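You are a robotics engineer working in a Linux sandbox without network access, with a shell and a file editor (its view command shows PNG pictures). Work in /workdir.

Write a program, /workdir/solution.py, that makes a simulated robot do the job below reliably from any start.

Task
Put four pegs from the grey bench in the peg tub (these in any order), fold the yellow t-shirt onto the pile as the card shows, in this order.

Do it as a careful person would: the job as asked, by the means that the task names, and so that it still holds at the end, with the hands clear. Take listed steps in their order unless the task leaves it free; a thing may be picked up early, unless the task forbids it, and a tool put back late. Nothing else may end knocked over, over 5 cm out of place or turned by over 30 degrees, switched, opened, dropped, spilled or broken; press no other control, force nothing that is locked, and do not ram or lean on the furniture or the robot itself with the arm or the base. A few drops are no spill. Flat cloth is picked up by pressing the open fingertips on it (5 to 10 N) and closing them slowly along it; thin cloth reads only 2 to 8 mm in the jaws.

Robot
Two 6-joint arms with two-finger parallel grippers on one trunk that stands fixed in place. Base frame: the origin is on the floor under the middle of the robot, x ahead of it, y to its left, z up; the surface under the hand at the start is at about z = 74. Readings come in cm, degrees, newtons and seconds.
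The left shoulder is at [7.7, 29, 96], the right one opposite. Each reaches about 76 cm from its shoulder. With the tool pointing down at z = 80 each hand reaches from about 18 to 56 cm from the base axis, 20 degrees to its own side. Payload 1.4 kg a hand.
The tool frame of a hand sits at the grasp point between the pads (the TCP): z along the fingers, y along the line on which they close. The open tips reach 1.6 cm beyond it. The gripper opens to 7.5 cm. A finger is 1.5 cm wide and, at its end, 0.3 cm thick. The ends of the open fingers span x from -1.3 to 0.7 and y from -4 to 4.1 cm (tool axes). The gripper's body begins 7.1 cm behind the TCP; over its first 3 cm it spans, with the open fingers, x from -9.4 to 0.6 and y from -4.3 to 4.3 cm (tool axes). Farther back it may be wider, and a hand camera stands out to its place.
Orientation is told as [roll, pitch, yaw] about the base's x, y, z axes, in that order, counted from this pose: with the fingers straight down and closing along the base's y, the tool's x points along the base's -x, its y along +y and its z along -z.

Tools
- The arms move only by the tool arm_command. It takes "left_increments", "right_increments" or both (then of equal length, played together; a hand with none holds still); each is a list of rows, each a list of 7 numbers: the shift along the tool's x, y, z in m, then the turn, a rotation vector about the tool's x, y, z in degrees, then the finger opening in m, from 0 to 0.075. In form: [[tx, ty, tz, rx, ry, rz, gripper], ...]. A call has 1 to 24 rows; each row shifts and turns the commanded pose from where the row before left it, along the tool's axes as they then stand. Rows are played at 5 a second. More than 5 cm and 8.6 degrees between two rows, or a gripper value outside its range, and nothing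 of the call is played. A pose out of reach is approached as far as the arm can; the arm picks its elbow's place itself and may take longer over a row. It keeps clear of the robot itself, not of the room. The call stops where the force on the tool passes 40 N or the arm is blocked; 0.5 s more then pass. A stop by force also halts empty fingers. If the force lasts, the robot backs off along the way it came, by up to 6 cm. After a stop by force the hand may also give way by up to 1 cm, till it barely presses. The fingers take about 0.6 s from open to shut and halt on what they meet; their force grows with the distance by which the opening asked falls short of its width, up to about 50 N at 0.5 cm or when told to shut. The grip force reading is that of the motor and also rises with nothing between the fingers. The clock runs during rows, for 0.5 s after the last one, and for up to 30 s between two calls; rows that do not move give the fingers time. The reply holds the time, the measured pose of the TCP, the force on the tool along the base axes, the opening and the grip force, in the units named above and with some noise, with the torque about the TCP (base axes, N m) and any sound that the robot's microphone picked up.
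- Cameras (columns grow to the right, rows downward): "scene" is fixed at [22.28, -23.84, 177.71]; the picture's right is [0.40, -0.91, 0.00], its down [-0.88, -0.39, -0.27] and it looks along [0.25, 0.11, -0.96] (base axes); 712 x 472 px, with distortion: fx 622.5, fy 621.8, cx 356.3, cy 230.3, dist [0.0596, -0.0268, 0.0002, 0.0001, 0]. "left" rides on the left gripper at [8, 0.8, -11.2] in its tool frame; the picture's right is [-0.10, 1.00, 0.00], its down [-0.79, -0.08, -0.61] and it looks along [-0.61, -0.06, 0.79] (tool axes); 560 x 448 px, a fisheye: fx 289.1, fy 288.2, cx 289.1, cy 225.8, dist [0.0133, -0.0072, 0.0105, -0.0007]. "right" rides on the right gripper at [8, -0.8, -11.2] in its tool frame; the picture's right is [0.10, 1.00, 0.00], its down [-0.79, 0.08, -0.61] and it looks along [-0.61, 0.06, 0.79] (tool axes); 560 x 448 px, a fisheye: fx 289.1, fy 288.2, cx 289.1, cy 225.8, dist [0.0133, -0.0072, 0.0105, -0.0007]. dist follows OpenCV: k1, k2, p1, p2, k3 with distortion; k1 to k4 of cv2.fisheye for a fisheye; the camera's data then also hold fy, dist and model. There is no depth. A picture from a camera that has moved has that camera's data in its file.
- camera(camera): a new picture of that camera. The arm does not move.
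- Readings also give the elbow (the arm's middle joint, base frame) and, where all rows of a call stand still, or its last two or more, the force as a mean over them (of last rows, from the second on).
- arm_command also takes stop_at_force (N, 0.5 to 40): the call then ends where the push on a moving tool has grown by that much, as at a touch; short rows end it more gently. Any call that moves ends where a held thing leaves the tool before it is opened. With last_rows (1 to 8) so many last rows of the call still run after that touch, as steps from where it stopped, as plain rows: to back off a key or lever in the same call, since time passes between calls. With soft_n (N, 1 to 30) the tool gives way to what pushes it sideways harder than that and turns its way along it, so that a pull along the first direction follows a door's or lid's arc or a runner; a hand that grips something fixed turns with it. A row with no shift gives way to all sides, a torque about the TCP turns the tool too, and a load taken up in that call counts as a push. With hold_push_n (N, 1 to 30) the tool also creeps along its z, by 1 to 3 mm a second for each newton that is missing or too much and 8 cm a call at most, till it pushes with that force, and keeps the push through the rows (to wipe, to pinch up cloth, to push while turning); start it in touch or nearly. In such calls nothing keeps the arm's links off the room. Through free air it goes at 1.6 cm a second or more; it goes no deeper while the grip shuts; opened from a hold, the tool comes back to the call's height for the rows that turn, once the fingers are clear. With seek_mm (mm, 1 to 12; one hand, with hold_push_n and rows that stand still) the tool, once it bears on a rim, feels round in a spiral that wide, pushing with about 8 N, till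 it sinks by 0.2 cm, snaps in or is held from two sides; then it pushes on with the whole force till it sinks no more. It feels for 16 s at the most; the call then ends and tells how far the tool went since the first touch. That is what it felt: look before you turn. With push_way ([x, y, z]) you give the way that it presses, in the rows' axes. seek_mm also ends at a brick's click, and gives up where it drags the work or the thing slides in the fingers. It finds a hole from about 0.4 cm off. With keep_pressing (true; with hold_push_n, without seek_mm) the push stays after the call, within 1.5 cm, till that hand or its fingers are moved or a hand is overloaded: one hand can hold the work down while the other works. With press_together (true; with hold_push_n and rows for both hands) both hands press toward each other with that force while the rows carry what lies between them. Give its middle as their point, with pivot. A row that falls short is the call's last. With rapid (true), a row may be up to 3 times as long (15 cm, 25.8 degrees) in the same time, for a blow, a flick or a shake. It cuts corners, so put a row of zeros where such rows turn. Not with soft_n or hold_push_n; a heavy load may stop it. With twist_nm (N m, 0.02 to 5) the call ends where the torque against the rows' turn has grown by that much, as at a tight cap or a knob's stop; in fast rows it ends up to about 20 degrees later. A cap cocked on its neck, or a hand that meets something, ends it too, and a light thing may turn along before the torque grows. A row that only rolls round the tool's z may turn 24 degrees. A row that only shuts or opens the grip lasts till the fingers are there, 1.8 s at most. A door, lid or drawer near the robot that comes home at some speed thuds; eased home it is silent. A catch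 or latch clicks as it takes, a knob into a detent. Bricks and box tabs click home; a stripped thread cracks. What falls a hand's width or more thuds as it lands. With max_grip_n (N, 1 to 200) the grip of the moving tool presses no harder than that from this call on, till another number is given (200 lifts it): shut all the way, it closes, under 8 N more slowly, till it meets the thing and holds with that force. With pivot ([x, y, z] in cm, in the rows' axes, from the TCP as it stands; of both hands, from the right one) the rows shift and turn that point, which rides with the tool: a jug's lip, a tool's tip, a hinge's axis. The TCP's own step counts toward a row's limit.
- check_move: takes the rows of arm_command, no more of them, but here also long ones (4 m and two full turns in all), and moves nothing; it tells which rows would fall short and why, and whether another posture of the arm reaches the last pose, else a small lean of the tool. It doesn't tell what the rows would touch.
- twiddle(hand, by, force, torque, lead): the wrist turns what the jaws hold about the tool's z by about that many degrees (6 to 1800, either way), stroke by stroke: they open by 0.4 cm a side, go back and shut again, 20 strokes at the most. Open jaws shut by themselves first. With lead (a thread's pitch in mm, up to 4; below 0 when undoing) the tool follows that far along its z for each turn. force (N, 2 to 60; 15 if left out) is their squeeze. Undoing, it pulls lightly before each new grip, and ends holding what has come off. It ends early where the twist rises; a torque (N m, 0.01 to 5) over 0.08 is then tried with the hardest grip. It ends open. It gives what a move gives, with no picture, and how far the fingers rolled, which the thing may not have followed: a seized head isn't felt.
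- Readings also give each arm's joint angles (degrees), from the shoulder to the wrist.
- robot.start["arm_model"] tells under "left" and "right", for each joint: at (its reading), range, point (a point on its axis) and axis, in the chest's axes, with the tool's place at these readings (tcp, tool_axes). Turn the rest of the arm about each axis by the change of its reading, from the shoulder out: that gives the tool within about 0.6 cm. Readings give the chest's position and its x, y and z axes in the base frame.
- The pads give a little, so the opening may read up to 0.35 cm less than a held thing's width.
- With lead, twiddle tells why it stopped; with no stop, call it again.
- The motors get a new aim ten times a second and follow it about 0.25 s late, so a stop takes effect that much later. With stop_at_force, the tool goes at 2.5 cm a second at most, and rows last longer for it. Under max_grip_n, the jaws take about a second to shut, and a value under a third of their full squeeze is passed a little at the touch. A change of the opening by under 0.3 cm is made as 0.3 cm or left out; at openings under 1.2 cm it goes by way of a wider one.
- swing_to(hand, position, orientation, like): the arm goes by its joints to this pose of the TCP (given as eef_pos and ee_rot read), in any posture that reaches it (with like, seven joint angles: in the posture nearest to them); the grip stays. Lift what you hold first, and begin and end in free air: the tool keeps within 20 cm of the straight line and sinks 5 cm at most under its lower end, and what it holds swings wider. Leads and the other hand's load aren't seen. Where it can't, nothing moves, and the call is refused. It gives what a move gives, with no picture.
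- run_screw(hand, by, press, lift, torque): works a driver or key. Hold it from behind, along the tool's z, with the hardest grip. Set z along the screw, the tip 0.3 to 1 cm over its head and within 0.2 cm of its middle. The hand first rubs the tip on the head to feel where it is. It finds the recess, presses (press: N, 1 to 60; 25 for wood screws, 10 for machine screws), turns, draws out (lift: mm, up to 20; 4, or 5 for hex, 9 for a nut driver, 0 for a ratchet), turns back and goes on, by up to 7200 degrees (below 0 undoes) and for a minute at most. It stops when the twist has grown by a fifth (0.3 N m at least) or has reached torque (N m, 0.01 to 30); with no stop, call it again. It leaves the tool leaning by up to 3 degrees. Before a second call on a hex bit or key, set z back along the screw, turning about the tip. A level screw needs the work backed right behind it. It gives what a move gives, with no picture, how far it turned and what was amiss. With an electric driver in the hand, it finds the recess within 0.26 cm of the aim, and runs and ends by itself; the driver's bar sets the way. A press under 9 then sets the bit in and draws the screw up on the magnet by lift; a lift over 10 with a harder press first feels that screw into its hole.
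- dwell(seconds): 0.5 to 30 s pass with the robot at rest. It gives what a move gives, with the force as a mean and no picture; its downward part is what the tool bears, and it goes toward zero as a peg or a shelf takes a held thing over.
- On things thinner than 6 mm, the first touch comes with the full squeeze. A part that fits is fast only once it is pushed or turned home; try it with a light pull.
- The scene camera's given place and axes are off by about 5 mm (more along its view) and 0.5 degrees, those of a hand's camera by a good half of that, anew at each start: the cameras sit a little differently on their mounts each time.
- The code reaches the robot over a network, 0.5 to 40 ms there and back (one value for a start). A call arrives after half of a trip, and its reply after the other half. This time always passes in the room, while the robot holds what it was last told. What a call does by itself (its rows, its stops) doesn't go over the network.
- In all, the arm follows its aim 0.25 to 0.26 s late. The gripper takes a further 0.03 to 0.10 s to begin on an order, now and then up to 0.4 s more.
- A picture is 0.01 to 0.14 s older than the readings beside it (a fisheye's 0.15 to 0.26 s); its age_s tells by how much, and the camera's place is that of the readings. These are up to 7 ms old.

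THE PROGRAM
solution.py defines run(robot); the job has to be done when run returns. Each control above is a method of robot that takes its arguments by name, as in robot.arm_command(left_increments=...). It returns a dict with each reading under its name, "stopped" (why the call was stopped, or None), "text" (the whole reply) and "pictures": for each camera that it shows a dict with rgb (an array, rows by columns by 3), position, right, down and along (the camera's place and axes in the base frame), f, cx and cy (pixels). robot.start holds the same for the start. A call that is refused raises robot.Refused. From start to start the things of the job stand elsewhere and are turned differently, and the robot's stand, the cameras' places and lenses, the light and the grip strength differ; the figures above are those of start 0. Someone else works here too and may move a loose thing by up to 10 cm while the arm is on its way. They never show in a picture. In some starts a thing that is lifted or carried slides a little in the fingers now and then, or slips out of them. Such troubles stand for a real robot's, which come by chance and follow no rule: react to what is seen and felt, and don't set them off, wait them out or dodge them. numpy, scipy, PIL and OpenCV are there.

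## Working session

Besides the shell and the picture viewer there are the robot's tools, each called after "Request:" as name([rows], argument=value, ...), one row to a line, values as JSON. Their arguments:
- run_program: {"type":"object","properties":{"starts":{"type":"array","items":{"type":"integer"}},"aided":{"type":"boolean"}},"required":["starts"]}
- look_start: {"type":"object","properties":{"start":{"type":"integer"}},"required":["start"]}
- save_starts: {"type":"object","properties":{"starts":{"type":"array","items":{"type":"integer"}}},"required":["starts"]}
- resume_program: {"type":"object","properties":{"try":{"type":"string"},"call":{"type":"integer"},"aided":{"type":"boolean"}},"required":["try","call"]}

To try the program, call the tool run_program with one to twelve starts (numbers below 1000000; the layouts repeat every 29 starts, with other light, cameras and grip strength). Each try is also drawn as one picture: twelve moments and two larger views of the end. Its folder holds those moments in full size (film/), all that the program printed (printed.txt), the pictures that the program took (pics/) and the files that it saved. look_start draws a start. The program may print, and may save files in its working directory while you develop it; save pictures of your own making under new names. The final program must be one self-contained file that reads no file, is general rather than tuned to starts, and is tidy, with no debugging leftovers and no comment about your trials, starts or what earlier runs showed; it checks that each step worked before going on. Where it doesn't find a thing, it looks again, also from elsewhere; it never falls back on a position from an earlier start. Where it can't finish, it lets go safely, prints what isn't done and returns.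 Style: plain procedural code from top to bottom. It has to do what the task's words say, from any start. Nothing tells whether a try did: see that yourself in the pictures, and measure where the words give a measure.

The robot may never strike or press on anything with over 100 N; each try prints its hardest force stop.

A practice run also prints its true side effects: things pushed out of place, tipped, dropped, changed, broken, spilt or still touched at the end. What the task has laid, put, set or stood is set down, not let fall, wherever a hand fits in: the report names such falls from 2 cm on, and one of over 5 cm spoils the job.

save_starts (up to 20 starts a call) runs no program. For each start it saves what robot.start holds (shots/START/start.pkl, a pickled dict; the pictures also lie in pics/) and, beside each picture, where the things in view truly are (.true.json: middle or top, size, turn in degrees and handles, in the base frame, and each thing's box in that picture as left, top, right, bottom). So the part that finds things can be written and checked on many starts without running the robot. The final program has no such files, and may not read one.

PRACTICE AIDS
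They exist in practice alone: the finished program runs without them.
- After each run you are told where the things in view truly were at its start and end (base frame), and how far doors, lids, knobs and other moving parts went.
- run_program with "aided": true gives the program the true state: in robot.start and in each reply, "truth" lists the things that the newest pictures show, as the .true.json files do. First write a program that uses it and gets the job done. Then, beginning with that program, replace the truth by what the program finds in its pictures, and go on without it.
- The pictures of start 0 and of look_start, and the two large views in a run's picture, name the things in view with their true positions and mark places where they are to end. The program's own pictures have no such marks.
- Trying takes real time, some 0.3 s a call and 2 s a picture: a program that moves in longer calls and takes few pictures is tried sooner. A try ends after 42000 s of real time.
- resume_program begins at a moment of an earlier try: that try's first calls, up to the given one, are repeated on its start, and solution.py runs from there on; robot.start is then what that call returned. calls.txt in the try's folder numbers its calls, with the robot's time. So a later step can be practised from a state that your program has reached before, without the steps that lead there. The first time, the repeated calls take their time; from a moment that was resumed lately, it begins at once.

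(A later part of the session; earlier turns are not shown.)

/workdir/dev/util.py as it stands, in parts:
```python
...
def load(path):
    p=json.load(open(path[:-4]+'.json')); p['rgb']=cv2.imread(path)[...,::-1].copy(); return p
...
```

```bash
cd /workdir; cat src/d_pegs.py; cat dev/cl.py dev/tops.py dev/fin.py dev/pick.py dev/big.py dev/off.py; ls runs | tail -20; ls runs/030_start124 runs/030_start124/film
```

```text
# ---------------------------------------------------------------- the pegs and their tub

def drop_ways(hand, held, axes, yaw, count, shift=(0, 1.1), solver=tilted):
    """Postures over the tub and in it that lay the peg level, for grips with the TCP this far from under the peg."""
    facing = bearing(hand, state["tub"])
    spot = at(placed(vec(shift) * (1, (-1) ** count), state["tub"], facing)[0], BENCH + (1.7 if count else 0.8))
    spin = turned(UP * (facing - yaw)[..., None])
    tcp = spot + (spin @ held[..., None])[..., 0]
    return np.stack([solver(hand, tcp + height * UP, spin @ axes) for height in (5, 0)], -2)


def grip_places(pegs):
    """The three best places for the pads on the first of these pegs, clear of the others, and their costs."""
    (peg, angle), *others = pegs
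    shift, aside = choices((0, 1.3, -1.3, 2.4, -2.4), (0, 0.7, -0.7))
    pads = placed(np.stack([shift, aside], 1), peg, angle)
    cost = 6 * abs(shift) + 15 * abs(aside)
    tips = placed(np.stack(choices((-0.7, 0.7), (-2, 2)), 1), pads, angle)
    for other in others:
        spine = placed(np.stack(choices(np.linspace(-3.2, 3.2, 9), 0), 1), *other)
        cost += 40 * short_of(norm(tips[:, :, None] - spine).min((1, 2)), 1.6)
    best = np.argsort(cost)[:3]
    return pads[best], cost[best]


def plan_peg(hand, pegs, count):
    """The cost of the best grip on the first peg, postures over and at it, the opening, and the grip for drop_ways."""
    peg, angle = pegs[0]
    flip, twist, lean, side, which = choices((0, 180), (0, 15, -15, 30, -30, 45, -45), np.arange(-48, 49, 4),
                                             (0, 10, -10, 20, -20), range(3))
    pads, cost = (values[which.astype(int)] for values in grip_places(pegs))
    yaw = angle + flip + twist
    axes = turned(at(unit(yaw), 0) * side[:, None]) @ tool(yaw, lean)
    opening = PEG_OPENING + 0.05 * abs(twist)
    tcp = at(pads - axes[:, :2, 2], BENCH + 0.3 + tip_drop(axes, opening))
    held = tcp - at(peg + ((pads - peg) @ unit(angle + 90))[:, None] * unit(angle + 90), BENCH)
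    ways = np.concatenate([np.stack([solve(hand, tcp + height * UP, axes) for height in (4, 0)], 1),
                           drop_ways(hand, held, axes, yaw, count, solver=solve)], 1)
    on_cloth = np.max([depth(state["shirt"])[cell(pads + way * unit(yaw + 90))] for way in (-2, 2)], 0)
    cost += 0.6 * abs(twist) + 0.3 * abs(lean) + 1.2 * abs(side) + 10 * np.clip(on_cloth + 1, 0, 2)
    cost += 15 * short_of(headroom(hand, ways).min(1), 0.5) + 0.5 * short_of(ways[..., 2], 45).max(1)
    best = np.nan_to_num(cost, nan=np.inf).argmin()
    return np.nan_to_num(cost[best], nan=np.inf), ways[best, :2], opening[best], (held[best], axes[best], yaw[best])


def pegs_near(place):
    """A finder for the peg that lies at a place, followed by the others in view."""
    def find(view):
        pegs = sorted(find_pegs(view) + find_pegs(view, pairs=True), key=lambda peg: norm(peg[0] - place))
        return pegs if pegs and norm(pegs[0][0] - place) < 3 else None
    return find


def stow_peg(peg, count):
    """Take the peg that was seen here and lay it in the tub, which holds so many already."""
    hand = min(HANDS, key=lambda hand: plan_peg(hand, [peg], count)[0] - 20 * (hand == state.get("peg_hand")))
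    state["peg_hand"] = hand
    pegs = seek(hand, pegs_near(peg[0]), peg[0], "a peg")
    cost, (over, down), opening, held = plan_peg(hand, pegs, count)
    log("peg", hand, *pegs[0], cost, [t["centre"] for t in true("peg") if norm(t["centre"][:2] - peg[0]) < 3])  #dev
    if cost > 190:
        raise Trouble("a peg is out of reach")
    travel({hand: over}, opening=opening)
    move({hand: [down]}, step=2, rest=1)
    grip([hand], 0)
    if width(hand) < 1.0:
        grip([hand], opening)
        press({hand: shifted(hand, down, -1.1 * UP)}, 0.9)
        down = shifted(hand, aim_joints(hand), UP)
        move({hand: [down]})
        grip([hand], 0)
    log("took", width(hand), lag(hand))  #dev
    if not 1.0 < width(hand) < 3.6:
        raise Trouble("a peg was missed")
    move({hand: [over]})
    try:
        state["tub"] = seek(hand, find_tub, state["tub"], "the tub")
        log("tub", state["tub"], width(hand), [t["centre"] for t in true("peg tub")])  #dev
        map_things()
        above, inside = drop_ways(hand, *held, count)
        if width(hand) < 1.0 or np.isnan([above, inside]).any():
            raise Trouble("a peg could not be brought to the tub")
        travel({hand: above})
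    except Trouble:
        if width(hand) > 1.0:
            travel({hand: over})
            move({hand: [down]}, step=2)
        raise
    for shift in ((0, -1.1), (-1.2, 0), (1.2, 0), (0, 2.2), None):
        move({hand: [inside]}, step=2, rest=2)
        log("drop", lag(hand))  #dev
        if lag(hand)[2] < 1.2 or shift is None:
            break
        ways = drop_ways(hand, *held, count, shift)
        if not np.isnan(ways).any():
            move({hand: [above]}, {hand: ways[:1]})
            above, inside = ways
    grip([hand], width(hand) + 0.9, rest=1)
    move({hand: [above]}, step=3)


def loose_pegs(views, pairs):
    """The pegs that these pictures show on the bench, those seen most often first."""
    seen = [peg for view in views for peg in find_pegs(view, pairs) if state["free_of_tub"][cell(peg[0])] > -1]
    pegs = []
    while seen:
        groups = [[other for other in seen if norm(other[0] - peg[0]) < 2] for peg in seen]
        best = max(range(len(seen)), key=lambda k: len(groups[k]))
        if len(groups[best]) > 1:
            pegs.append(seen[best])
        seen = [peg for peg in seen if norm(peg[0] - seen[best][0]) >= 2]
    return pegs


def stow_pegs(views):
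    """Put the pegs in the tub, and look again till none is left on the bench."""
    count = 0
    for again in range(6):
        pegs = loose_pegs(views, pairs=False)
        if count < PEGS and not pegs:
            pegs = loose_pegs(views, pairs=True)
        log("pegs", count, *[peg[0] for peg in pegs])  #dev
        if count >= PEGS and not pegs:
            return
        count = min(count, max(PEGS - len(pegs), 0))
        for peg in pegs:
            try:
                stow_peg(peg, count)
                count += 1
            except Trouble as trouble:
                log("trouble", trouble)  #dev
                let_go()
        tub = state["tub"]
        views = sweep("left", (25, -10, -45)) + sweep("right", (50, 15, -20) if again % 2 else (35, 0))
        views += views_of(nearest_hand(tub), tub, ((100, 0, 0), (100, 60, 0)))
    raise Trouble("not all four pegs are in the tub")


def plan_slide(hand, goal):
    """Postures that hold the tub by its rim on its way to this place: on the bench, just off it, and over it."""
    round_by, flip, side, lean = choices(np.arange(0, 360, 15), (90, -90), (0, 10, 20), np.arange(-48, 49, 6))
    axes = turned(at(unit(round_by + 90), 0) * side[:, None]) @ tool(round_by + flip, lean)
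    rim = at((TUB_RADIUS - 0.3) * unit(round_by), BENCH + TUB_HEIGHT - 1.2) - 0.5 * axes[..., 2]
    tcp = at(np.linspace(state["tub"], goal, 5), 0) + rim[:, None]
    ways = np.stack([solve(hand, tcp + height * UP, axes[:, None]) for height in (0, 0.7, 5)], 1)
    able = ~np.isnan(ways).any((1, 2, 3))
    cost = (0.5 * abs(lean) + abs(side - 6) + np.clip(40 - ways[..., 2], 0, None).max((1, 2)))[able]
    cost[headroom(hand, ways[able]).min((1, 2)) < 0.3] = np.inf
    return ways[able][cost.argmin()] if np.isfinite(cost).any() else None


def slide_tub(goals, costs):
    """Take the tub by its rim to the cheapest of these places that it can go to."""
    room = np.minimum(state["free_of_tub"], -depth(state["shirt"]))[cell(np.linspace(state["tub"], goals, 12, axis=1))]
    clear = room.min(1) > min(room[0, 0], TUB_RADIUS + 1) - 1
    options = [(costs[k] + 0.1 * far, hand, goals[k]) for k in np.flatnonzero(clear) for hand in HANDS
               for far in [max(norm(place - BASE[hand][:2]) for place in (goals[k], state["tub"]))] if far < 71]
    for _, hand, goal in sorted(options, key=lambda option: option[0])[:40]:
        if plan_slide(hand, goal) is not None:
            state["tub"] = seek(hand, find_tub, state["tub"], "the tub")
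            ways = plan_slide(hand, goal)
            if ways is not None:
                break
    else:
        raise Trouble("the tub has no free way")
    down, carried, over = ways
    travel({hand: over[0]}, opening=3.2)
    move({hand: down[:1]}, step=2, rest=1)
    grip([hand], 0, rest=2, max_grip_n=20)
    log("rim", hand, width(hand), state["tub"], goal, down[0])  #dev
    try:
        move({hand: carried[:1]}, {hand: carried[1:]}, {hand: [(down[-1] + carried[-1]) / 2]}, step=2.5, rest=1)
    finally:
        grip([hand], 2, rest=1, max_grip_n=200)
        state["tub"] = state["tub"] + (aim_point(hand) - pose_of(hand, down[0])[0])[:2]
        rise([hand], 6)
        map_things()
        state["tub"] = seek(hand, find_tub, state["tub"], "the tub")
        map_things()


def clear_tub_from(area):
    """Set the tub aside, away from the pile, if it stands near this area."""
    away = -depth(area)
    far = np.min([norm(GRID - BASE[hand][:2]) for hand in HANDS], 0)
    cost = 0.1 * norm(GRID - state["home"]) - 0.15 * norm(GRID - state["pile"][:2]) - np.minimum(away, 20)
    cost += np.clip(far - 60, 0, None) + np.clip(28 - far, 0, None)
    goals = GRID[::4, ::4][state["free_of_tub"][::4, ::4] > TUB_RADIUS + 1.5]
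    for _ in range(2):
        better = goals[cost[cell(goals)] < cost[cell(state["tub"])] - 3]
        if away[cell(state["tub"])] > TUB_RADIUS + 7 or not len(better):
            return
        try:
            slide_tub(better, cost[cell(better)])
        except Trouble as trouble:
            log("trouble", trouble)  #dev
            return


def put_tub_back():
    goals = np.vstack([state["home"], GRID[::8, ::8][state["free_of_tub"][::8, ::8] > TUB_RADIUS + 1]])
    for attempt in range(5):
        state["tub"] = seek(nearest_hand(state["tub"]), find_tub, state["tub"], "the tub")
        off = norm(state["tub"] - state["home"])
        if off < 2.5 + 0.5 * attempt:
            return
        better = goals[norm(goals - state["home"]) < off - 1]
        slide_tub(better, norm(better - state["home"]))
    raise Trouble("the tub is not back in its place")
"""compact cloth log: cl.py run starts"""
import sys,re
for st in sys.argv[2:]:
    t=open(f'/workdir/runs/{sys.argv[1]}_start{st}/log.txt').read().split('checkpoint pegs')[-1]; out=f'== {st}'
    for l in t.split('\n'):
        m=re.match(r'(\d+):\d+/(\d+) (.*)',l)
        if not m:
            if 'Error' in l or 'Trouble:' in l: out+=' '+l[-70:]
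            continue
        s=m[3]
        if s.startswith('seen'): out+=f'\n{s.split()[1]}@{m[1]}/{m[2]} a{s.split()[3]}'
        elif not re.match('press|span|creep|STOP|lay two 40 |hem 0|Traceback|pile|carry',s): out+=' | '+re.sub(r'(\.\d)\d+',r'\1',s)[:75]
    print(out)
"""tops.py run starts... : contact sheet of kept top views"""
from off import *
run=sys.argv[1]; rows=[]; N=int(os.environ.get('N',10)); S=float(os.environ.get('S',.5)); F=int(os.environ.get('F',0))
for st in sys.argv[2:]:
    ims=[]
    for f in sorted(glob.glob(f'runs/{run}_start{st}/top*.pkl'))[F:F+N]:
        im,m,t,call=pickle.loads(zlib.decompress(open(f,'rb').read())); im=im.copy()
        im[abs(depth(m))<.2]=(0,255,255)
        if t.get('own_corners'):
            for c,p in zip('HHSSN',t['own_corners']+[t['neck']]): cv2.putText(im,c,tuple((px(p)+(-7,7)).tolist()),0,.75,(255,0,0),2)
        im=im[80:350,150:450].copy(); cv2.putText(im,f'{st}/{f[-6:-4]}:{call}',(2,22),0,.8,(255,255,255),2); ims.append(cv2.resize(im,None,fx=S,fy=S,interpolation=cv2.INTER_AREA))
    rows+=ims+[np.zeros((int(round(270*S)),int(300*S),3),np.uint8)]*(N-len(ims))
save(rows,N)
"""fin.py run starts: packet and stack top views, enlarged"""
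from off import *
run=sys.argv[1]; ims=[]; H=64; Z=3
for st in sys.argv[2:]:
    L=open(f'runs/{run}_start{st}/log.txt').read().split('\n'); n=0; want=[]
    for l in L:
        m=re.match(r'\S+ seen (\d+)',l)
        if m: n=int(m[1])
        if re.match(r'\S+ checkpoint (sides|hem|pile)',l): want.append(n)
    want=want[-3:]+[n]
    row=[]
    for n in want:
        im,m,t,call=pickle.loads(zlib.decompress(open(f'runs/{run}_start{st}/top{n:02d}.pkl','rb').read())); r,c=np.argwhere(m).mean(0).astype(int)
        h=96 if m.sum()*CELL**2>520 else H
        im=np.pad(im,((h,h),(h,h),(0,0)))[r:r+2*h,c:c+2*h]; z=Z*H/h; im=cv2.resize(im,(2*H*Z,2*H*Z),interpolation=cv2.INTER_CUBIC)
        if t.get('own_corners'):
            for ch,p in zip('HHSSN',t['own_corners']+[t['neck']]):
                q=((px(p)-(c-h,r-h))*z).astype(int); cv2.circle(im,tuple(q.tolist()),2,(255,0,0),-1); cv2.putText(im,ch,tuple((q+3).tolist()),0,.4,(255,0,0),1)
        cv2.putText(im,f"{st}/{n} z{t.get('top_z')}",(2,18),0,.6,(255,255,255),2); row.append(im)
    ims+=row+[np.zeros((2*H*Z,2*H*Z,3),np.uint8)]*(4-len(row))
save(ims,4)
"""pick.py run st:n st:n ... : chosen top views"""
from off import *
run=sys.argv[1]; ims=[]; H=int(os.environ.get('H',112)); Z=float(os.environ.get('Z',1.4))
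for a in sys.argv[2:]:
    st,ns=a.split(':')
    for n in map(int,ns.split(',')):
        im,m,t,call=pickle.loads(zlib.decompress(open(f'runs/{run}_start{st}/top{n:02d}.pkl','rb').read())); r,c=np.argwhere(m).mean(0).astype(int)
        im=np.pad(im,((H,H),(H,H),(0,0)))[r:r+2*H,c:c+2*H]; im=cv2.resize(im,None,fx=Z,fy=Z,interpolation=cv2.INTER_CUBIC)
        if t.get('own_corners'):
            for ch,p in zip('HHSSN',t['own_corners']+[t['neck']]):
                q=((px(p)-(c-H,r-H))*Z).astype(int); cv2.circle(im,tuple(q.tolist()),2,(255,0,0),-1); cv2.putText(im,ch,tuple((q+3).tolist()),0,.4,(255,0,0),1)
        cv2.putText(im,f"{st}/{n}",(2,18),0,.6,(255,255,255),2); ims.append(im)
C=int(os.environ.get('C',5)); ims+=[ims[0]*0]*(-len(ims)%C); save(ims,C)
"""big.py run start [first n] : kept top views, enlarged round the shirt"""
from off import *
run,st=sys.argv[1:3]; F=int(sys.argv[3]) if len(sys.argv)>3 else 0; N=int(sys.argv[4]) if len(sys.argv)>4 else 6
H=int(os.environ.get('H',110)); Z=float(os.environ.get('Z',2)); ims=[]
for f in sorted(glob.glob(f'runs/{run}_start{st}/top*.pkl'))[F:F+N]:
    im,m,t,call=pickle.loads(zlib.decompress(open(f,'rb').read())); r,c=np.argwhere(m).mean(0).astype(int)
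    im=np.pad(im,((H,H),(H,H),(0,0)))[r:r+2*H,c:c+2*H]; im=cv2.resize(im,None,fx=Z,fy=Z,interpolation=cv2.INTER_CUBIC)
    if t.get('own_corners'):
        for ch,p in zip('HHSSN',t['own_corners']+[t['neck']]):
            q=((px(p)-(c-H,r-H))*Z).astype(int); cv2.circle(im,tuple(q.tolist()),2,(255,0,0),-1); cv2.putText(im,ch,tuple((q+3).tolist()),0,.4,(255,0,0),1)
    cv2.putText(im,f"{f[-6:-4]}:{call} z{t.get('top_z')}",(2,18),0,.6,(255,255,255),2); ims.append(im)
save(ims,min(len(ims),int(os.environ.get('C',3))))
"""offline access to src/*"""
import sys,glob,pickle,time,types; sys.path.insert(0,'/workdir/dev')
import util
for f in sorted(glob.glob('/workdir/src/*.py')): exec(compile(open(f).read(),f,'exec'))
QUIET=[0]
def log(*a):
    if not QUIET[0]: print(*[np.round(x, 1).tolist() if isinstance(x, (np.ndarray, np.floating, float)) else x for x in a])
def boot(st): wake(types.SimpleNamespace(start=pickle.load(open(f'/workdir/shots/{st%29}/start.pkl','rb'))))
def views10(st):
    import an10
    boot(st); V,pegs=an10.load(st); out=[]
    for h,tag,cam,rj,aj,oj in V:
        if tag=='quick': continue
        place,frame=state['mount'][h]; axes=frame_of(cam)@frame.T
        out.append(dict(cam,hand=h,tag=tag,motors=solve(h,cam['position']-axes@place,axes,limited=False),hidden=SHUT_FINGERS,other=oj))
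    return out,pegs
def show(colours): return np.clip(np.exp(colours)*130,0,255).astype(np.uint8)
def px(xy):
    r,c=cell(np.asarray(xy,float)[...,:2]); return np.stack([c,r],-1).astype(np.int32)
def save(ims,n,name='s',scale=1):
    im=util.grid(ims,n)
    if scale!=1: im=cv2.resize(im,None,fx=scale,fy=scale,interpolation=cv2.INTER_AREA)
    cv2.imwrite(f'/workdir/tmp/{name}.png',im[...,::-1])
import zlib,os,re
def load_run(run,st):
    """views of a run with pictures, state offsets set from log"""
    d=f'/workdir/runs/{run}_start{st}'; boot(st)
    V=pickle.load(open(d+'/views.pkl','rb')); F=sorted((f for f in glob.glob(d+'/pics/*.png') if not os.path.basename(f).startswith('000')),key=lambda f:int(os.path.basename(f).split('_')[0]))
    assert len(V)==len(F),(len(V),len(F))
    import json
    for h in HANDS:
        p=json.load(open(d+f'/pics/000_{h}.json')); p={k:np.array(v) if isinstance(v,list) else v for k,v in p.items()}
    F=[f for v,f in zip(V,F) if v]; V=[v for v in V if v]
    for v,f in zip(V,F): v['rgb']=cv2.imread(f)[...,::-1].copy(); v['call']=int(os.path.basename(f).split('_')[0])-1
    m=re.search(r'(\d+):.*calibrated \d+ \S+ (\[.*?\]) (\[.*?\])',open(d+'/log.txt').read())
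    if m:
        x=np.array(eval(m[2])).reshape(2,9)
        for h,e in zip(HANDS,x): state['offsets'][h],state['skew'][h]=e[:6],e[6:]
        state['pile_top']=eval(m[3])[2]; state['cal_call']=int(m[1])
    for h in HANDS:
        S=[v for v in V[:14] if v['hand']==h]
        if S: learn_tint(S)
    return V
def load_ck(run,st,name='known'):
    boot(st); saved=pickle.loads(zlib.decompress(open(f'/workdir/runs/{run}_start{st}/ck_{name}.pkl','rb').read()))
    state.update({k: v for k, v in saved.items() if k not in ('aim', 'opening', 'kept', 'truth')}); state['card']=state['card'].astype(float); map_things()
029_start108
029_start109
029_start110
029_start111
029_start112
029_start113
029_start114
029_start115
030_start116
030_start117
030_start118
030_start121
030_start124
030_start127
030_start128
030_start129
030_start130
030_start133
030_start136
030_start144
runs/030_start124:
calls.txt
ck_docked.pkl
ck_flat.pkl
ck_hem.pkl
ck_known.pkl
ck_pegs.pkl
ck_pile.pkl
ck_sides.pkl
film
film.png
log.txt
pics
printed.txt
solution.py
top01.pkl
top02.pkl
top03.pkl
top04.pkl
top05.pkl
top06.pkl
top07.pkl
top08.pkl
top09.pkl
top10.pkl
top11.pkl
top12.pkl
top13.pkl
top14.pkl
views.pkl

runs/030_start124/film:
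00_0s.png
01_40s.png
02_75s.png
03_100s.png
04_159s.png
05_221s.png
06_310s.png
07_433s.png
08_597s.png
09_700s.png
10_822s.png
11_942s.png
```

```bash
cd /workdir; python3 dev/fin.py 030 117 124 129 133; cp tmp/s.png tmp/fin030.png; python3 dev/cl.py 030 124 129; cat dev/card.py; ls tmp | head -50
```

```text
== 124
1@210/410 a310 | strip right [37.2,-27.5] 90.0 -0.5 | shifts [-0.5,0.0,0.0] | shut 0.2
2@231/714 a361 | strip left [37.2,-27.5] 90.0 -0.5 | shifts [0.0,0.2,0.0] | shut 0.3
3@255/982 a588 | pair [[42.5,12.4],[37.0,-30.0]] False | shifts [-0.2,0.2,0.0] [-0.2,0.0,0.0] | shut 0.3 0.8 | taut 43.7 False | lay two 43.7 [25.8,1.8] 0.0 0.0
4@293/1457 a833 | pair [[53.9,12.9],[24.3,-18.0]] False | shifts [0.5,0.2,0.0] [0.0,-0.2,0.0] | shut 0.3 0.7 | taut 43.7 False | lay two 43.7 [25.8,1.8] 0.0 0.0
5@330/2021 a851 | hem 1.8 | face up False 173.8 True | shifts [0.5,0.2,0.0] [0.0,0.0,0.0] | shut 0.2 0.3 | taut 29.3 True
6@369/2330 a1273 | flat [] 0 | checkpoint flat | flap right 1 2.5 14.3 8.0 10.0 0 21.6 | shifts [-0.2,-0.5,0.0] | shut 0.2
7@401/2456 a1134 | edges [[-15.2,-14.8,-15.0,-14.5,-18.0,-18.8,-12.8],[8.0,8.5,9.0,10.2,15.5,1 | flap right 1 32 17.0 7.2 15.0 45 11.2 | shifts [-0.2,0.5,0.0] | shut 0.4
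8@422/2576 a986 | edges [[-15.5,-15.0,-15.5,-15.2,-18.8,-18.2,-14.0],[7.8,8.5,8.8,8.0,7.2,6.8 | flap left -1 2.5 15.4 8.0 10.2 0 18.9 | shifts [0.5,0.2,0.0] | shut 0.4
9@446/2743 a836 | edges [[-8.0,-8.5,-11.8,-13.5,-18.2,-18.8,-11.2],[6.8,7.8,7.8,7.5,7.0,6.5,5 | first 7.2 | flap right -1 32 18.0 8.3 14.9 45 11.3 | shifts [0.2,0.2,0.0] | shut 0.5
10@474/2908 a673 | edges [[-8.0,-8.8,-9.8,-10.0,-9.8,-9.0,-8.8],[6.8,7.8,7.8,7.5,6.8,6.0,5.0]] | checkpoint sides | hem fold [-6.1,5.8] [[66.5,8.5],[67.9,-3.4]] 0.0 True True | shifts [0.2,-0.2,0.0] [0.0,-0.2,0.0] | shut 0.3 0.3
11@495/3123 a355 | packet [47.5,1.7] 183.9 18.2 [[-9.0,-9.0,-9.2,-8.8,-8.2,-7.2,-6.8,-0.0],[8. | checkpoint hem | dock [43.8,-27.8] 0.0 27.4 | dragged right [46.2,-52.8] [-1.4,13.9] [1.0,-1.5,1.0] | slid ('gree', [46.7, -40.6, 77.1], -88.0, None, None) ('blue', [46.9, -42.2 | dragged right [45.8,-40.5] [-2.2,13.8] [-0.0,-1.9,1.2] | slid ('gree', [44.3, -28.9, 77.1], -89.0, None, None) ('blue', [44.4, -30.6 | checkpoint docked | shifts [-0.2,0.0,0.0] [0.0,-0.5,0.0] | shut 0.6 0.6 | laid [0.8,-0.0,0.6] [0.3,-0.1,0.4] 0.5 0.6
12@535/3515 a401 | stack ('gree', [44.3, -28.8, 77.1], -89.0, None, None) ('blue', [44.4, -30. | off [0.3,-0.4,1.7,0.7,4.0] | checkpoint pile | pushed right [34.9,57.6,76.9,58.5,107.9,-53.1] 267.6 [1.6,-13.9,-2.4,0.0,0.
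13@546/3579 a408 | stack ('gree', [44.9, -42.4, 77.1], -96.0, None, None) ('blue', [45.2, -42. | pushed right [18.3,46.9,98.5,44.9,109.6,-61.7] 267.6 [2.9,-10.9,5.8,0.0,0.0
14@557/3636 a402 | stack ('gree', [46.6, -53.2, 77.1], -96.0, None, None) ('blue', [46.8, -53. | rim left 0.6 [45.5,41.9] [46.7,23.7] [13.4,25.9,124.4,20.0,92.3,103.2]
== 129
1@210/401 a304 | strip right [37.5,-27.0] 90.0 -0.5 | shifts [-0.2,0.0,0.0] | shut 0.2
2@226/693 a387 | strip right [37.5,-27.0] 90.0 -0.5 | shifts [0.2,0.2,0.0] | shut 0.3
3@251/916 a580 | pair [[46.2,17.1],[39.7,-28.4]] False | lay two 42.6 [26.8,-4.8] 5.0 0.2 | shifts [0.0,0.2,0.0] [0.0,0.0,0.0] | shut 0.4 0.4 | taut 47.9 False | lay two 47.9 [26.0,6.2] 0.0 0.5
4@286/1365 a821 | pair [[52.3,14.2],[25.7,-18.6]] False | shifts [0.0,0.0,0.0] [-0.2,0.0,0.0] | shut 0.4 0.6 | taut 44.3 False | lay two 44.3 [26.8,-4.8] 5.0 0.2
5@323/1983 a868 | hem 1.7 | face up False 178.4 True | shifts [0.0,0.0,0.0] [0.2,-0.2,0.0] | shut 0.3 0.3 | taut 29.7 True
6@364/2345 a1303 | flat [] 0 | checkpoint flat | flap right 1 2.5 15.6 8.0 10.6 0 15.7 | shifts [0.0,-0.2,0.0] | shut 0.3
7@393/2476 a1138 | edges [[-14.0,-14.5,-14.8,-15.0,-17.8,-18.2,-9.8],[7.8,8.5,9.2,11.2,17.2,18 | flap right 1 32 18.2 7.2 17.3 45 16.6 | shifts [0.2,-0.2,0.0] | shut 0.3
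8@423/2617 a975 | edges [[-15.0,-15.5,-15.5,-15.2,-18.0,-17.2,-12.5],[7.0,7.8,8.5,8.5,8.5,7.8 | flap left -1 2.5 14.9 8.0 10.0 0 20.2 | shifts [-0.2,0.0,0.0] | shut 0.3
9@454/2721 a820 | edges [[-8.5,-9.0,-10.2,-12.2,-16.0,-17.0,-10.0],[6.2,7.0,7.8,8.5,8.5,7.8,6 | first 8.5 | flap right -1 32 16.6 7.0 14.6 45 8.9 | shifts [0.0,0.2,0.0] | shut 0.4
10@479/2830 a663 | edges [[-8.5,-9.2,-8.8,-8.8,-8.0,-7.5,-7.2],[6.2,7.2,8.0,8.2,8.2,7.2,6.2]] | checkpoint sides | hem fold [-6.1,5.8] [[65.2,4.2],[65.4,-7.6]] 0.0 True True | shifts [-0.5,0.5,0.0] [-0.2,-0.8,0.0] | shut 0.4 0.2
11@501/3020 a358 | packet [45.0,-1.3] 176.2 18.0 [[-8.5,-8.8,-9.0,-8.8,-8.5,-7.8,-6.8,-0.0],[9 | checkpoint hem | dock [47.2,-31.2] 15.0 18.6 | dragged right [50.5,-48.7] [-2.5,13.8] [0.2,-1.3,0.9] | slid ('gree', [49.2, -36.8, 77.1], -77.0, None, None) ('blue', [49.4, -37.0 | checkpoint docked | shifts [-0.5,0.2,0.0] [-0.2,-0.2,0.0] | shut 0.4 0.6 | laid [0.1,0.3,0.3] [0.3,0.3,0.2] 0.4 0.6
12@534/3362 a352 | stack ('gree', [49.1, -36.8, 77.1], -77.0, None, None) ('blue', [49.4, -37. | off [-0.3,-1.3,-0.3,-0.5,2.3] | checkpoint pile | pushed right [24.4,48.2,95.5,40.5,111.6,-78.8] 285.7 [2.3,-12.2,1.7,0.0,0.0
13@545/3399 a352 | stack ('gree', [51.7, -48.8, 77.1], -76.0, None, None) ('blue', [51.9, -48. | rim left 0.4 [55.8,37.2] [52.8,20.2] [7.1,40.6,98.6,31.6,93.8,111.8]
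from maps import *
import off
ims=[]
for k in range(29):
    layout(k); c,q=[a.astype(np.float32) for a in pickle.load(open(f'/workdir/tmp/mos{k}.pkl','rb'))]
    off.mosaic=lambda v,z:(c,q); learn_bench(None)
    im=show(c); im[q<=0]=0; im[abs(depth(state['card']>0))<.25]=(255,0,0); im[abs(depth(state['card']>10))<.25]=(0,0,255)
    cv2.putText(im,str(k),(220,60),0,1.4,(0,255,0),3); ims.append(im[:240,200:560] if k not in(4,16,27) else im[80:320,340:700])
save(ims,6,scale=.78)
_p.py
a.txt
all0.png
all1.png
all2.png
b.txt
cal.pkl
cal0.pkl
cal1.pkl
cal12.pkl
cal16.pkl
cal2.pkl
cal21.pkl
cal27.pkl
cal28.pkl
cal3.pkl
cal4.pkl
cal5.pkl
cal9.pkl
card.png
card0.pkl
card1.pkl
card10.pkl
card11.pkl
card12.pkl
card13.pkl
card14.pkl
card15.pkl
card16.pkl
card17.pkl
card18.pkl
card19.pkl
card2.pkl
card20.pkl
card21.pkl
card22.pkl
card23.pkl
card24.pkl
card25.pkl
card26.pkl
card27.pkl
card28.pkl
card3.pkl
card4.pkl
card5.pkl
card6.pkl
card7.pkl
card8.pkl
card9.pkl
dry
```

View /workdir/tmp/fin030.png

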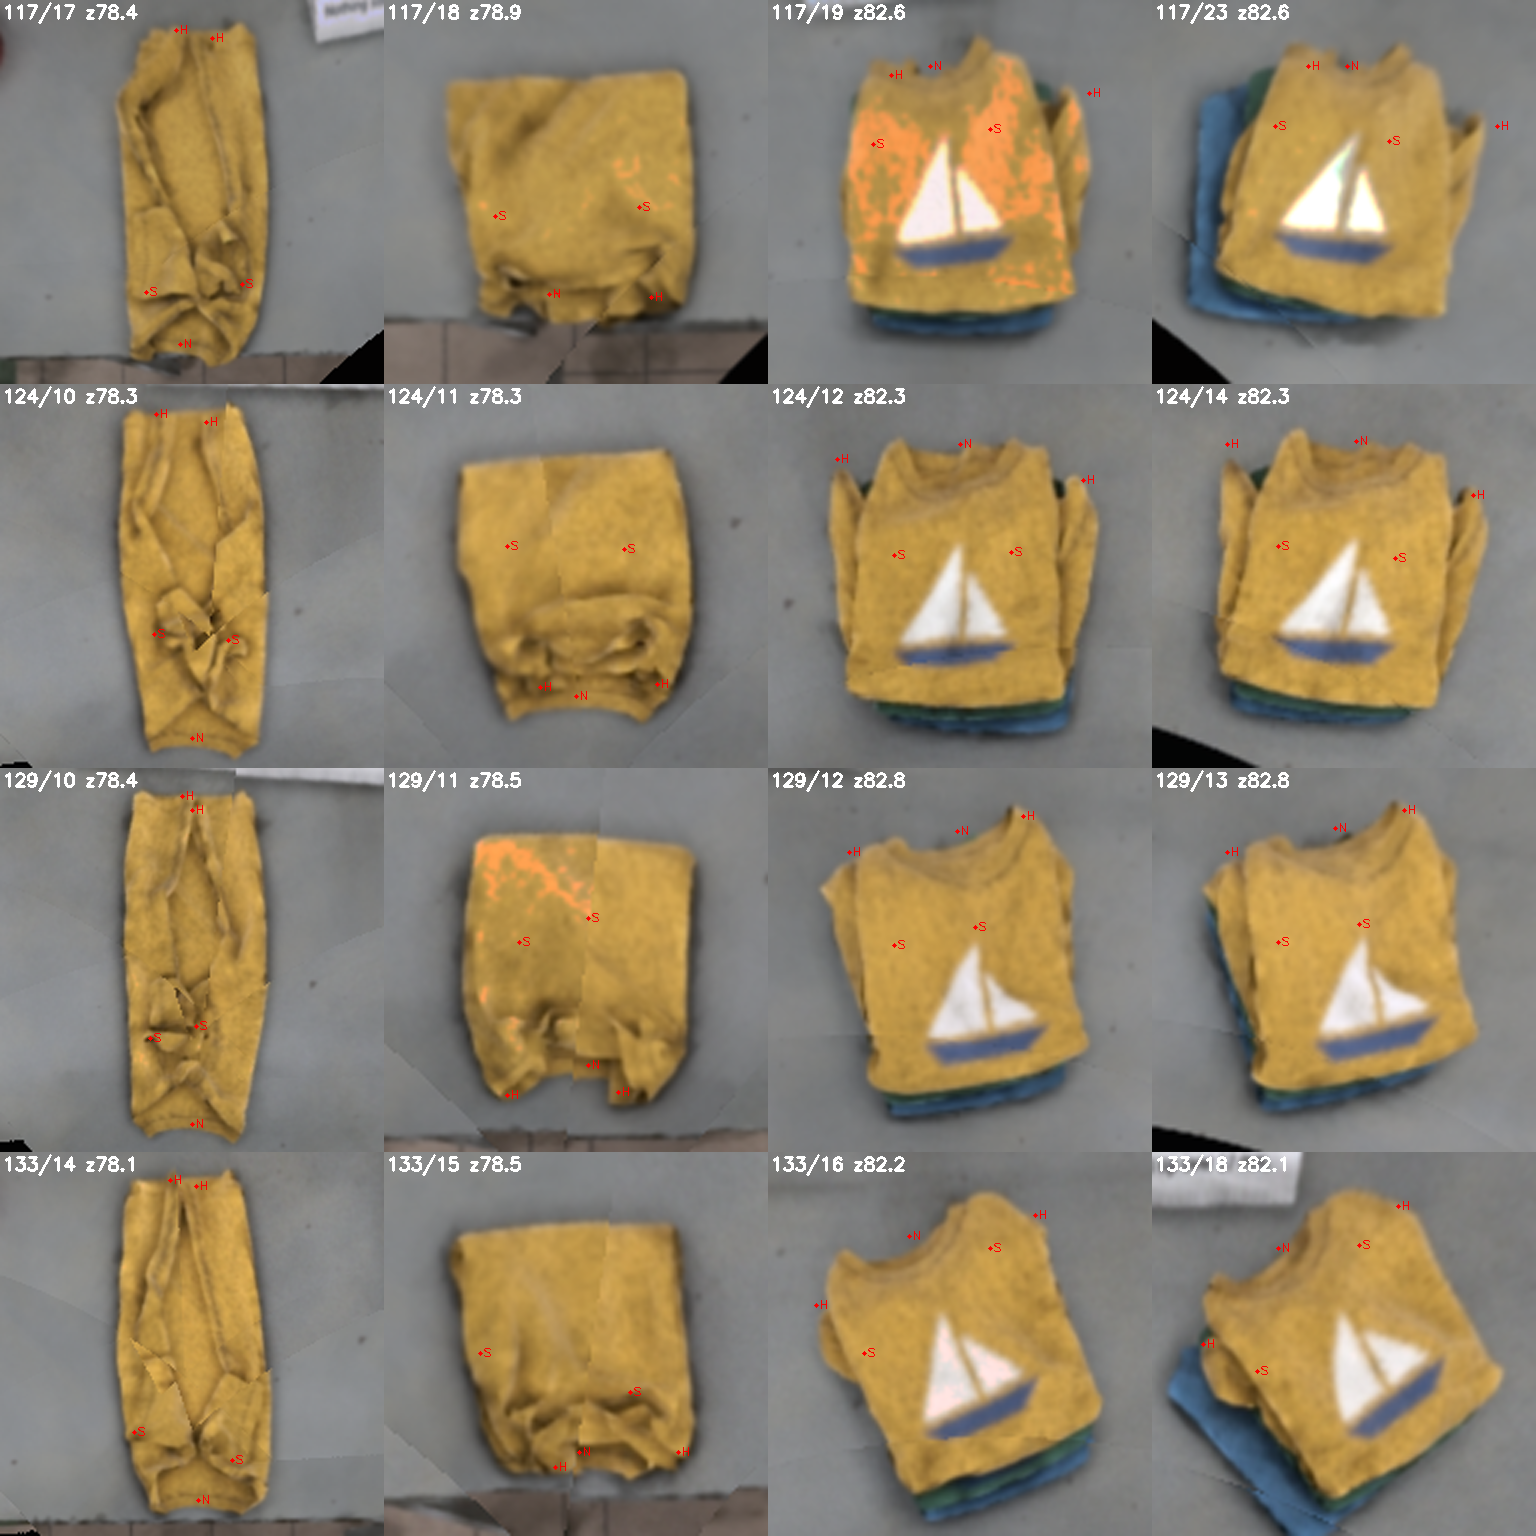

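View /workdir/runs/030_start124/film.png

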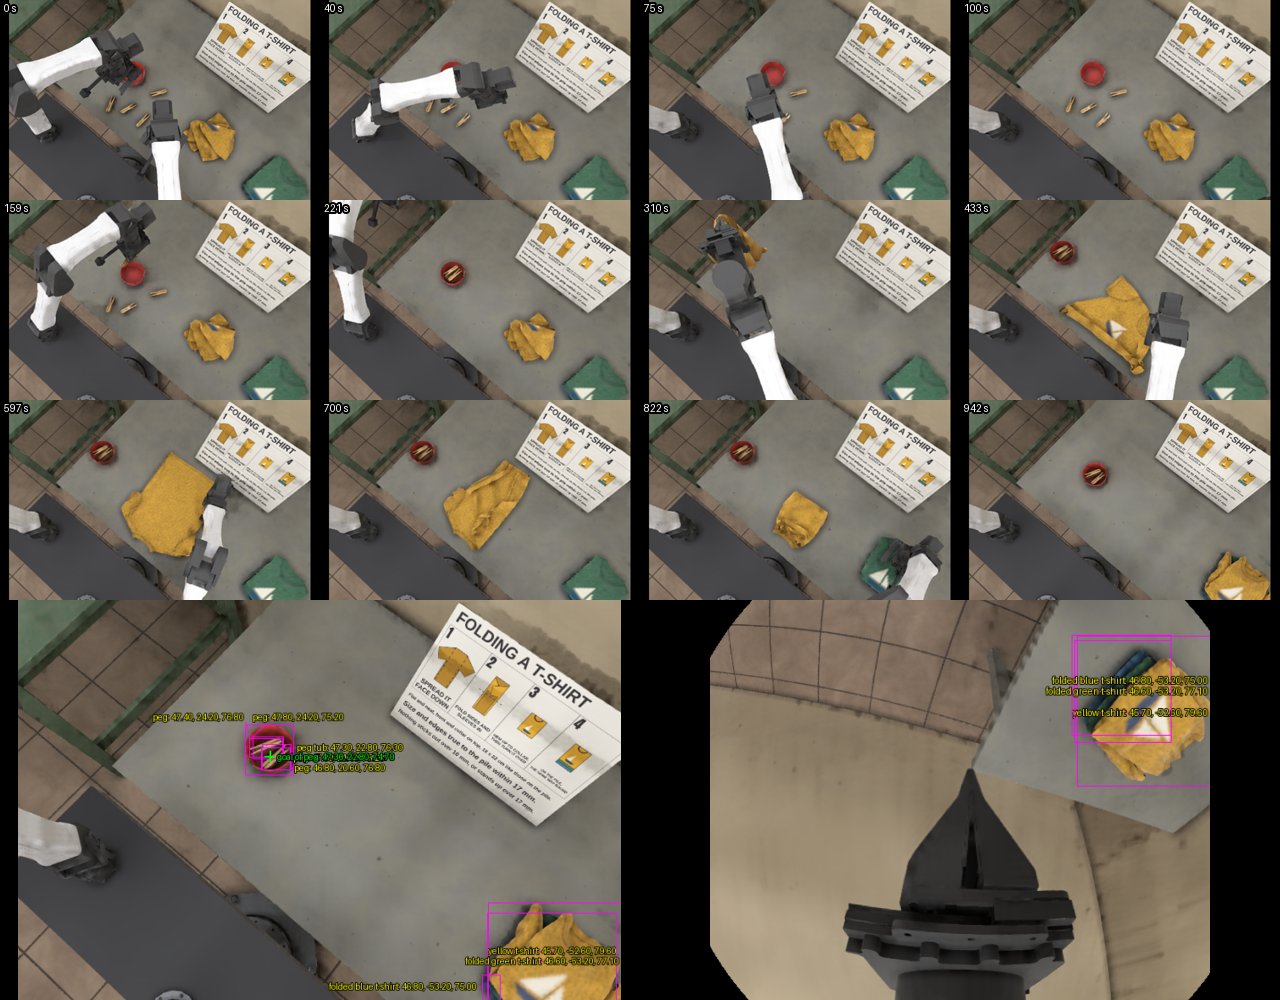

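```bash
cd /workdir; python3 - <<'E'
import pickle,zlib,glob
for st,n in ((124,6),(124,11),(124,14),(129,13),(133,16)):
    im,m,t,call=pickle.loads(zlib.decompress(open(f'runs/030_start{st}/top{n:02d}.pkl','rb').read())); print(st,n,t)
V=pickle.load(open('runs/030_start124/views.pkl','rb'))
for t in V[-4]['truth']: print(t)
E
cat runs/030_start124/printed.txt | head; for r in runs/02[1-6]*; do echo $r $(tail -1 $r/log.txt | cut -c1-60); done; nproc
```

```text
124 6 {'name': 'yellow t-shirt', 'centre': [45.9, 0.9, 74.5], 'corners': [[68.5, -12.5, 75.3], [67.8, 18.0, 75.1], [32.1, 18.0, 75.6], [33.8, -18.2, 75.1]], 'top_z': 78.1, 'own_corners': [[67.8, 18.0, 75.1], [68.4, -12.4, 74.2], [38.9, -16.5, 74.1], [38.2, 15.4, 74.1]], 'lies_open': 0.88, 'neck': [26.4, 0.1, 74.2]}
124 11 {'name': 'yellow t-shirt', 'centre': [39.3, 1.3, 75.5], 'corners': [[48.8, -7.0, 76.0], [47.7, 10.9, 75.4], [26.8, 6.6, 74.6], [28.6, -6.5, 74.9]], 'top_z': 78.3, 'own_corners': [[28.7, 3.9, 74.5], [29.0, -5.8, 75.6], [40.3, -2.9, 76.5], [40.5, 6.7, 75.6]], 'lies_open': 0.26, 'neck': [28.0, 1.1, 74.2]}
124 14 {'name': 'yellow t-shirt', 'centre': [45.7, -52.6, 79.6], 'corners': [[56.9, -43.5, 78.0], [37.9, -42.7, 80.6], [35.0, -60.0, 79.7], [56.5, -61.3, 79.1]], 'top_z': 82.3, 'own_corners': [[56.9, -43.5, 78.0], [52.8, -64.1, 78.5], [47.6, -57.5, 78.6], [48.5, -47.8, 79.4]], 'lies_open': 0.3, 'neck': [57.2, -54.3, 78.3]}
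129 13 {'name': 'yellow t-shirt', 'centre': [50.4, -49.5, 79.7], 'corners': [[62.5, -56.5, 78.4], [56.8, -37.7, 79.0], [40.0, -43.0, 79.1], [43.6, -60.2, 80.1]], 'top_z': 82.8, 'own_corners': [[59.1, -39.8, 78.7], [62.5, -54.5, 78.8], [53.0, -50.7, 78.8], [51.5, -43.9, 79.9]], 'lies_open': 0.27, 'neck': [61.0, -48.8, 78.4]}
133 16 {'name': 'yellow t-shirt', 'centre': [50.7, -32.2, 79.9], 'corners': [[63.6, -34.6, 80.1], [57.5, -21.0, 79.5], [39.0, -28.4, 80.1], [45.7, -43.6, 78.7]], 'top_z': 82.2, 'own_corners': [[54.5, -19.9, 78.1], [62.0, -38.2, 79.6], [59.2, -34.4, 79.5], [50.5, -24.1, 80.2]], 'lies_open': 0.27, 'neck': [60.2, -27.8, 78.3]}
{'name': 'peg', 'centre': [46.4, 43.3, 75.2], 'size': [7.6, 1.6, 1.6], 'yaw': -16.0, 'tilt': 0, 'foot_top_z': [74.4, 76.0]}
{'name': 'peg tub', 'centre': [46.1, 41.9, 76.3], 'size': [11.2, 10.9, 4.5], 'yaw': -100.0, 'tilt': 0, 'foot_top_z': [74.0, 78.5]}
{'name': 'peg', 'centre': [46.1, 40.5, 75.2], 'size': [7.6, 1.6, 1.6], 'yaw': -10.0, 'tilt': 0, 'foot_top_z': [74.4, 76.0]}
{'name': 'peg', 'centre': [46.5, 43.6, 76.8], 'size': [7.6, 1.6, 1.6], 'yaw': 162.0, 'tilt': 0, 'foot_top_z': [76.0, 77.6]}
{'name': 'peg', 'centre': [46.3, 40.7, 76.8], 'size': [7.6, 1.6, 1.6], 'yaw': -10.0, 'tilt': 0, 'foot_top_z': [76.0, 77.6]}
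{'name': 'yellow t-shirt', 'centre': [45.7, -52.6, 79.6], 'corners': [[56.9, -43.5, 78.0], [37.9, -42.7, 80.6], [35.0, -60.0, 79.7], [56.5, -61.3, 79.1]], 'top_z': 82.3, 'own_corners': [[56.9, -43.5, 78.0], [52.8, -64.1, 78.5], [47.6, -57.5, 78.6], [48.5, -47.8, 79.4]], 'lies_open': 0.3, 'neck': [57.2, -54.3, 78.3]}
{'name': 'folded green t-shirt', 'centre': [46.6, -53.2, 77.1], 'size': [18.9, 22.9, 2.1], 'yaw': -96.0, 'tilt': 0, 'foot_top_z': [76.1, 78.2]}
{'name': 'folded blue t-shirt', 'centre': [46.8, -53.2, 75.0], 'size': [18.9, 22.9, 2.1], 'yaw': -94.0, 'tilt': 0, 'foot_top_z': [73.8, 76.2]}
runs/021_start12 190:1131/1075 seen 9 area 309 0.3 84.2
runs/022_start12 278:1292/2030 seen 12 area 302 0.3 83.9
runs/023_start12 39:906/60 after [63.3,-58.5,24.9,21.1,17.3] ([62.9, -59.6, 7
runs/024_start12 82:974/237 no side view
runs/025_start12
runs/026_start12 235:1213/988 box [50.7,-31.4] 80.3 23.1 21.4 [50.6,-39.1,2.5
2
```

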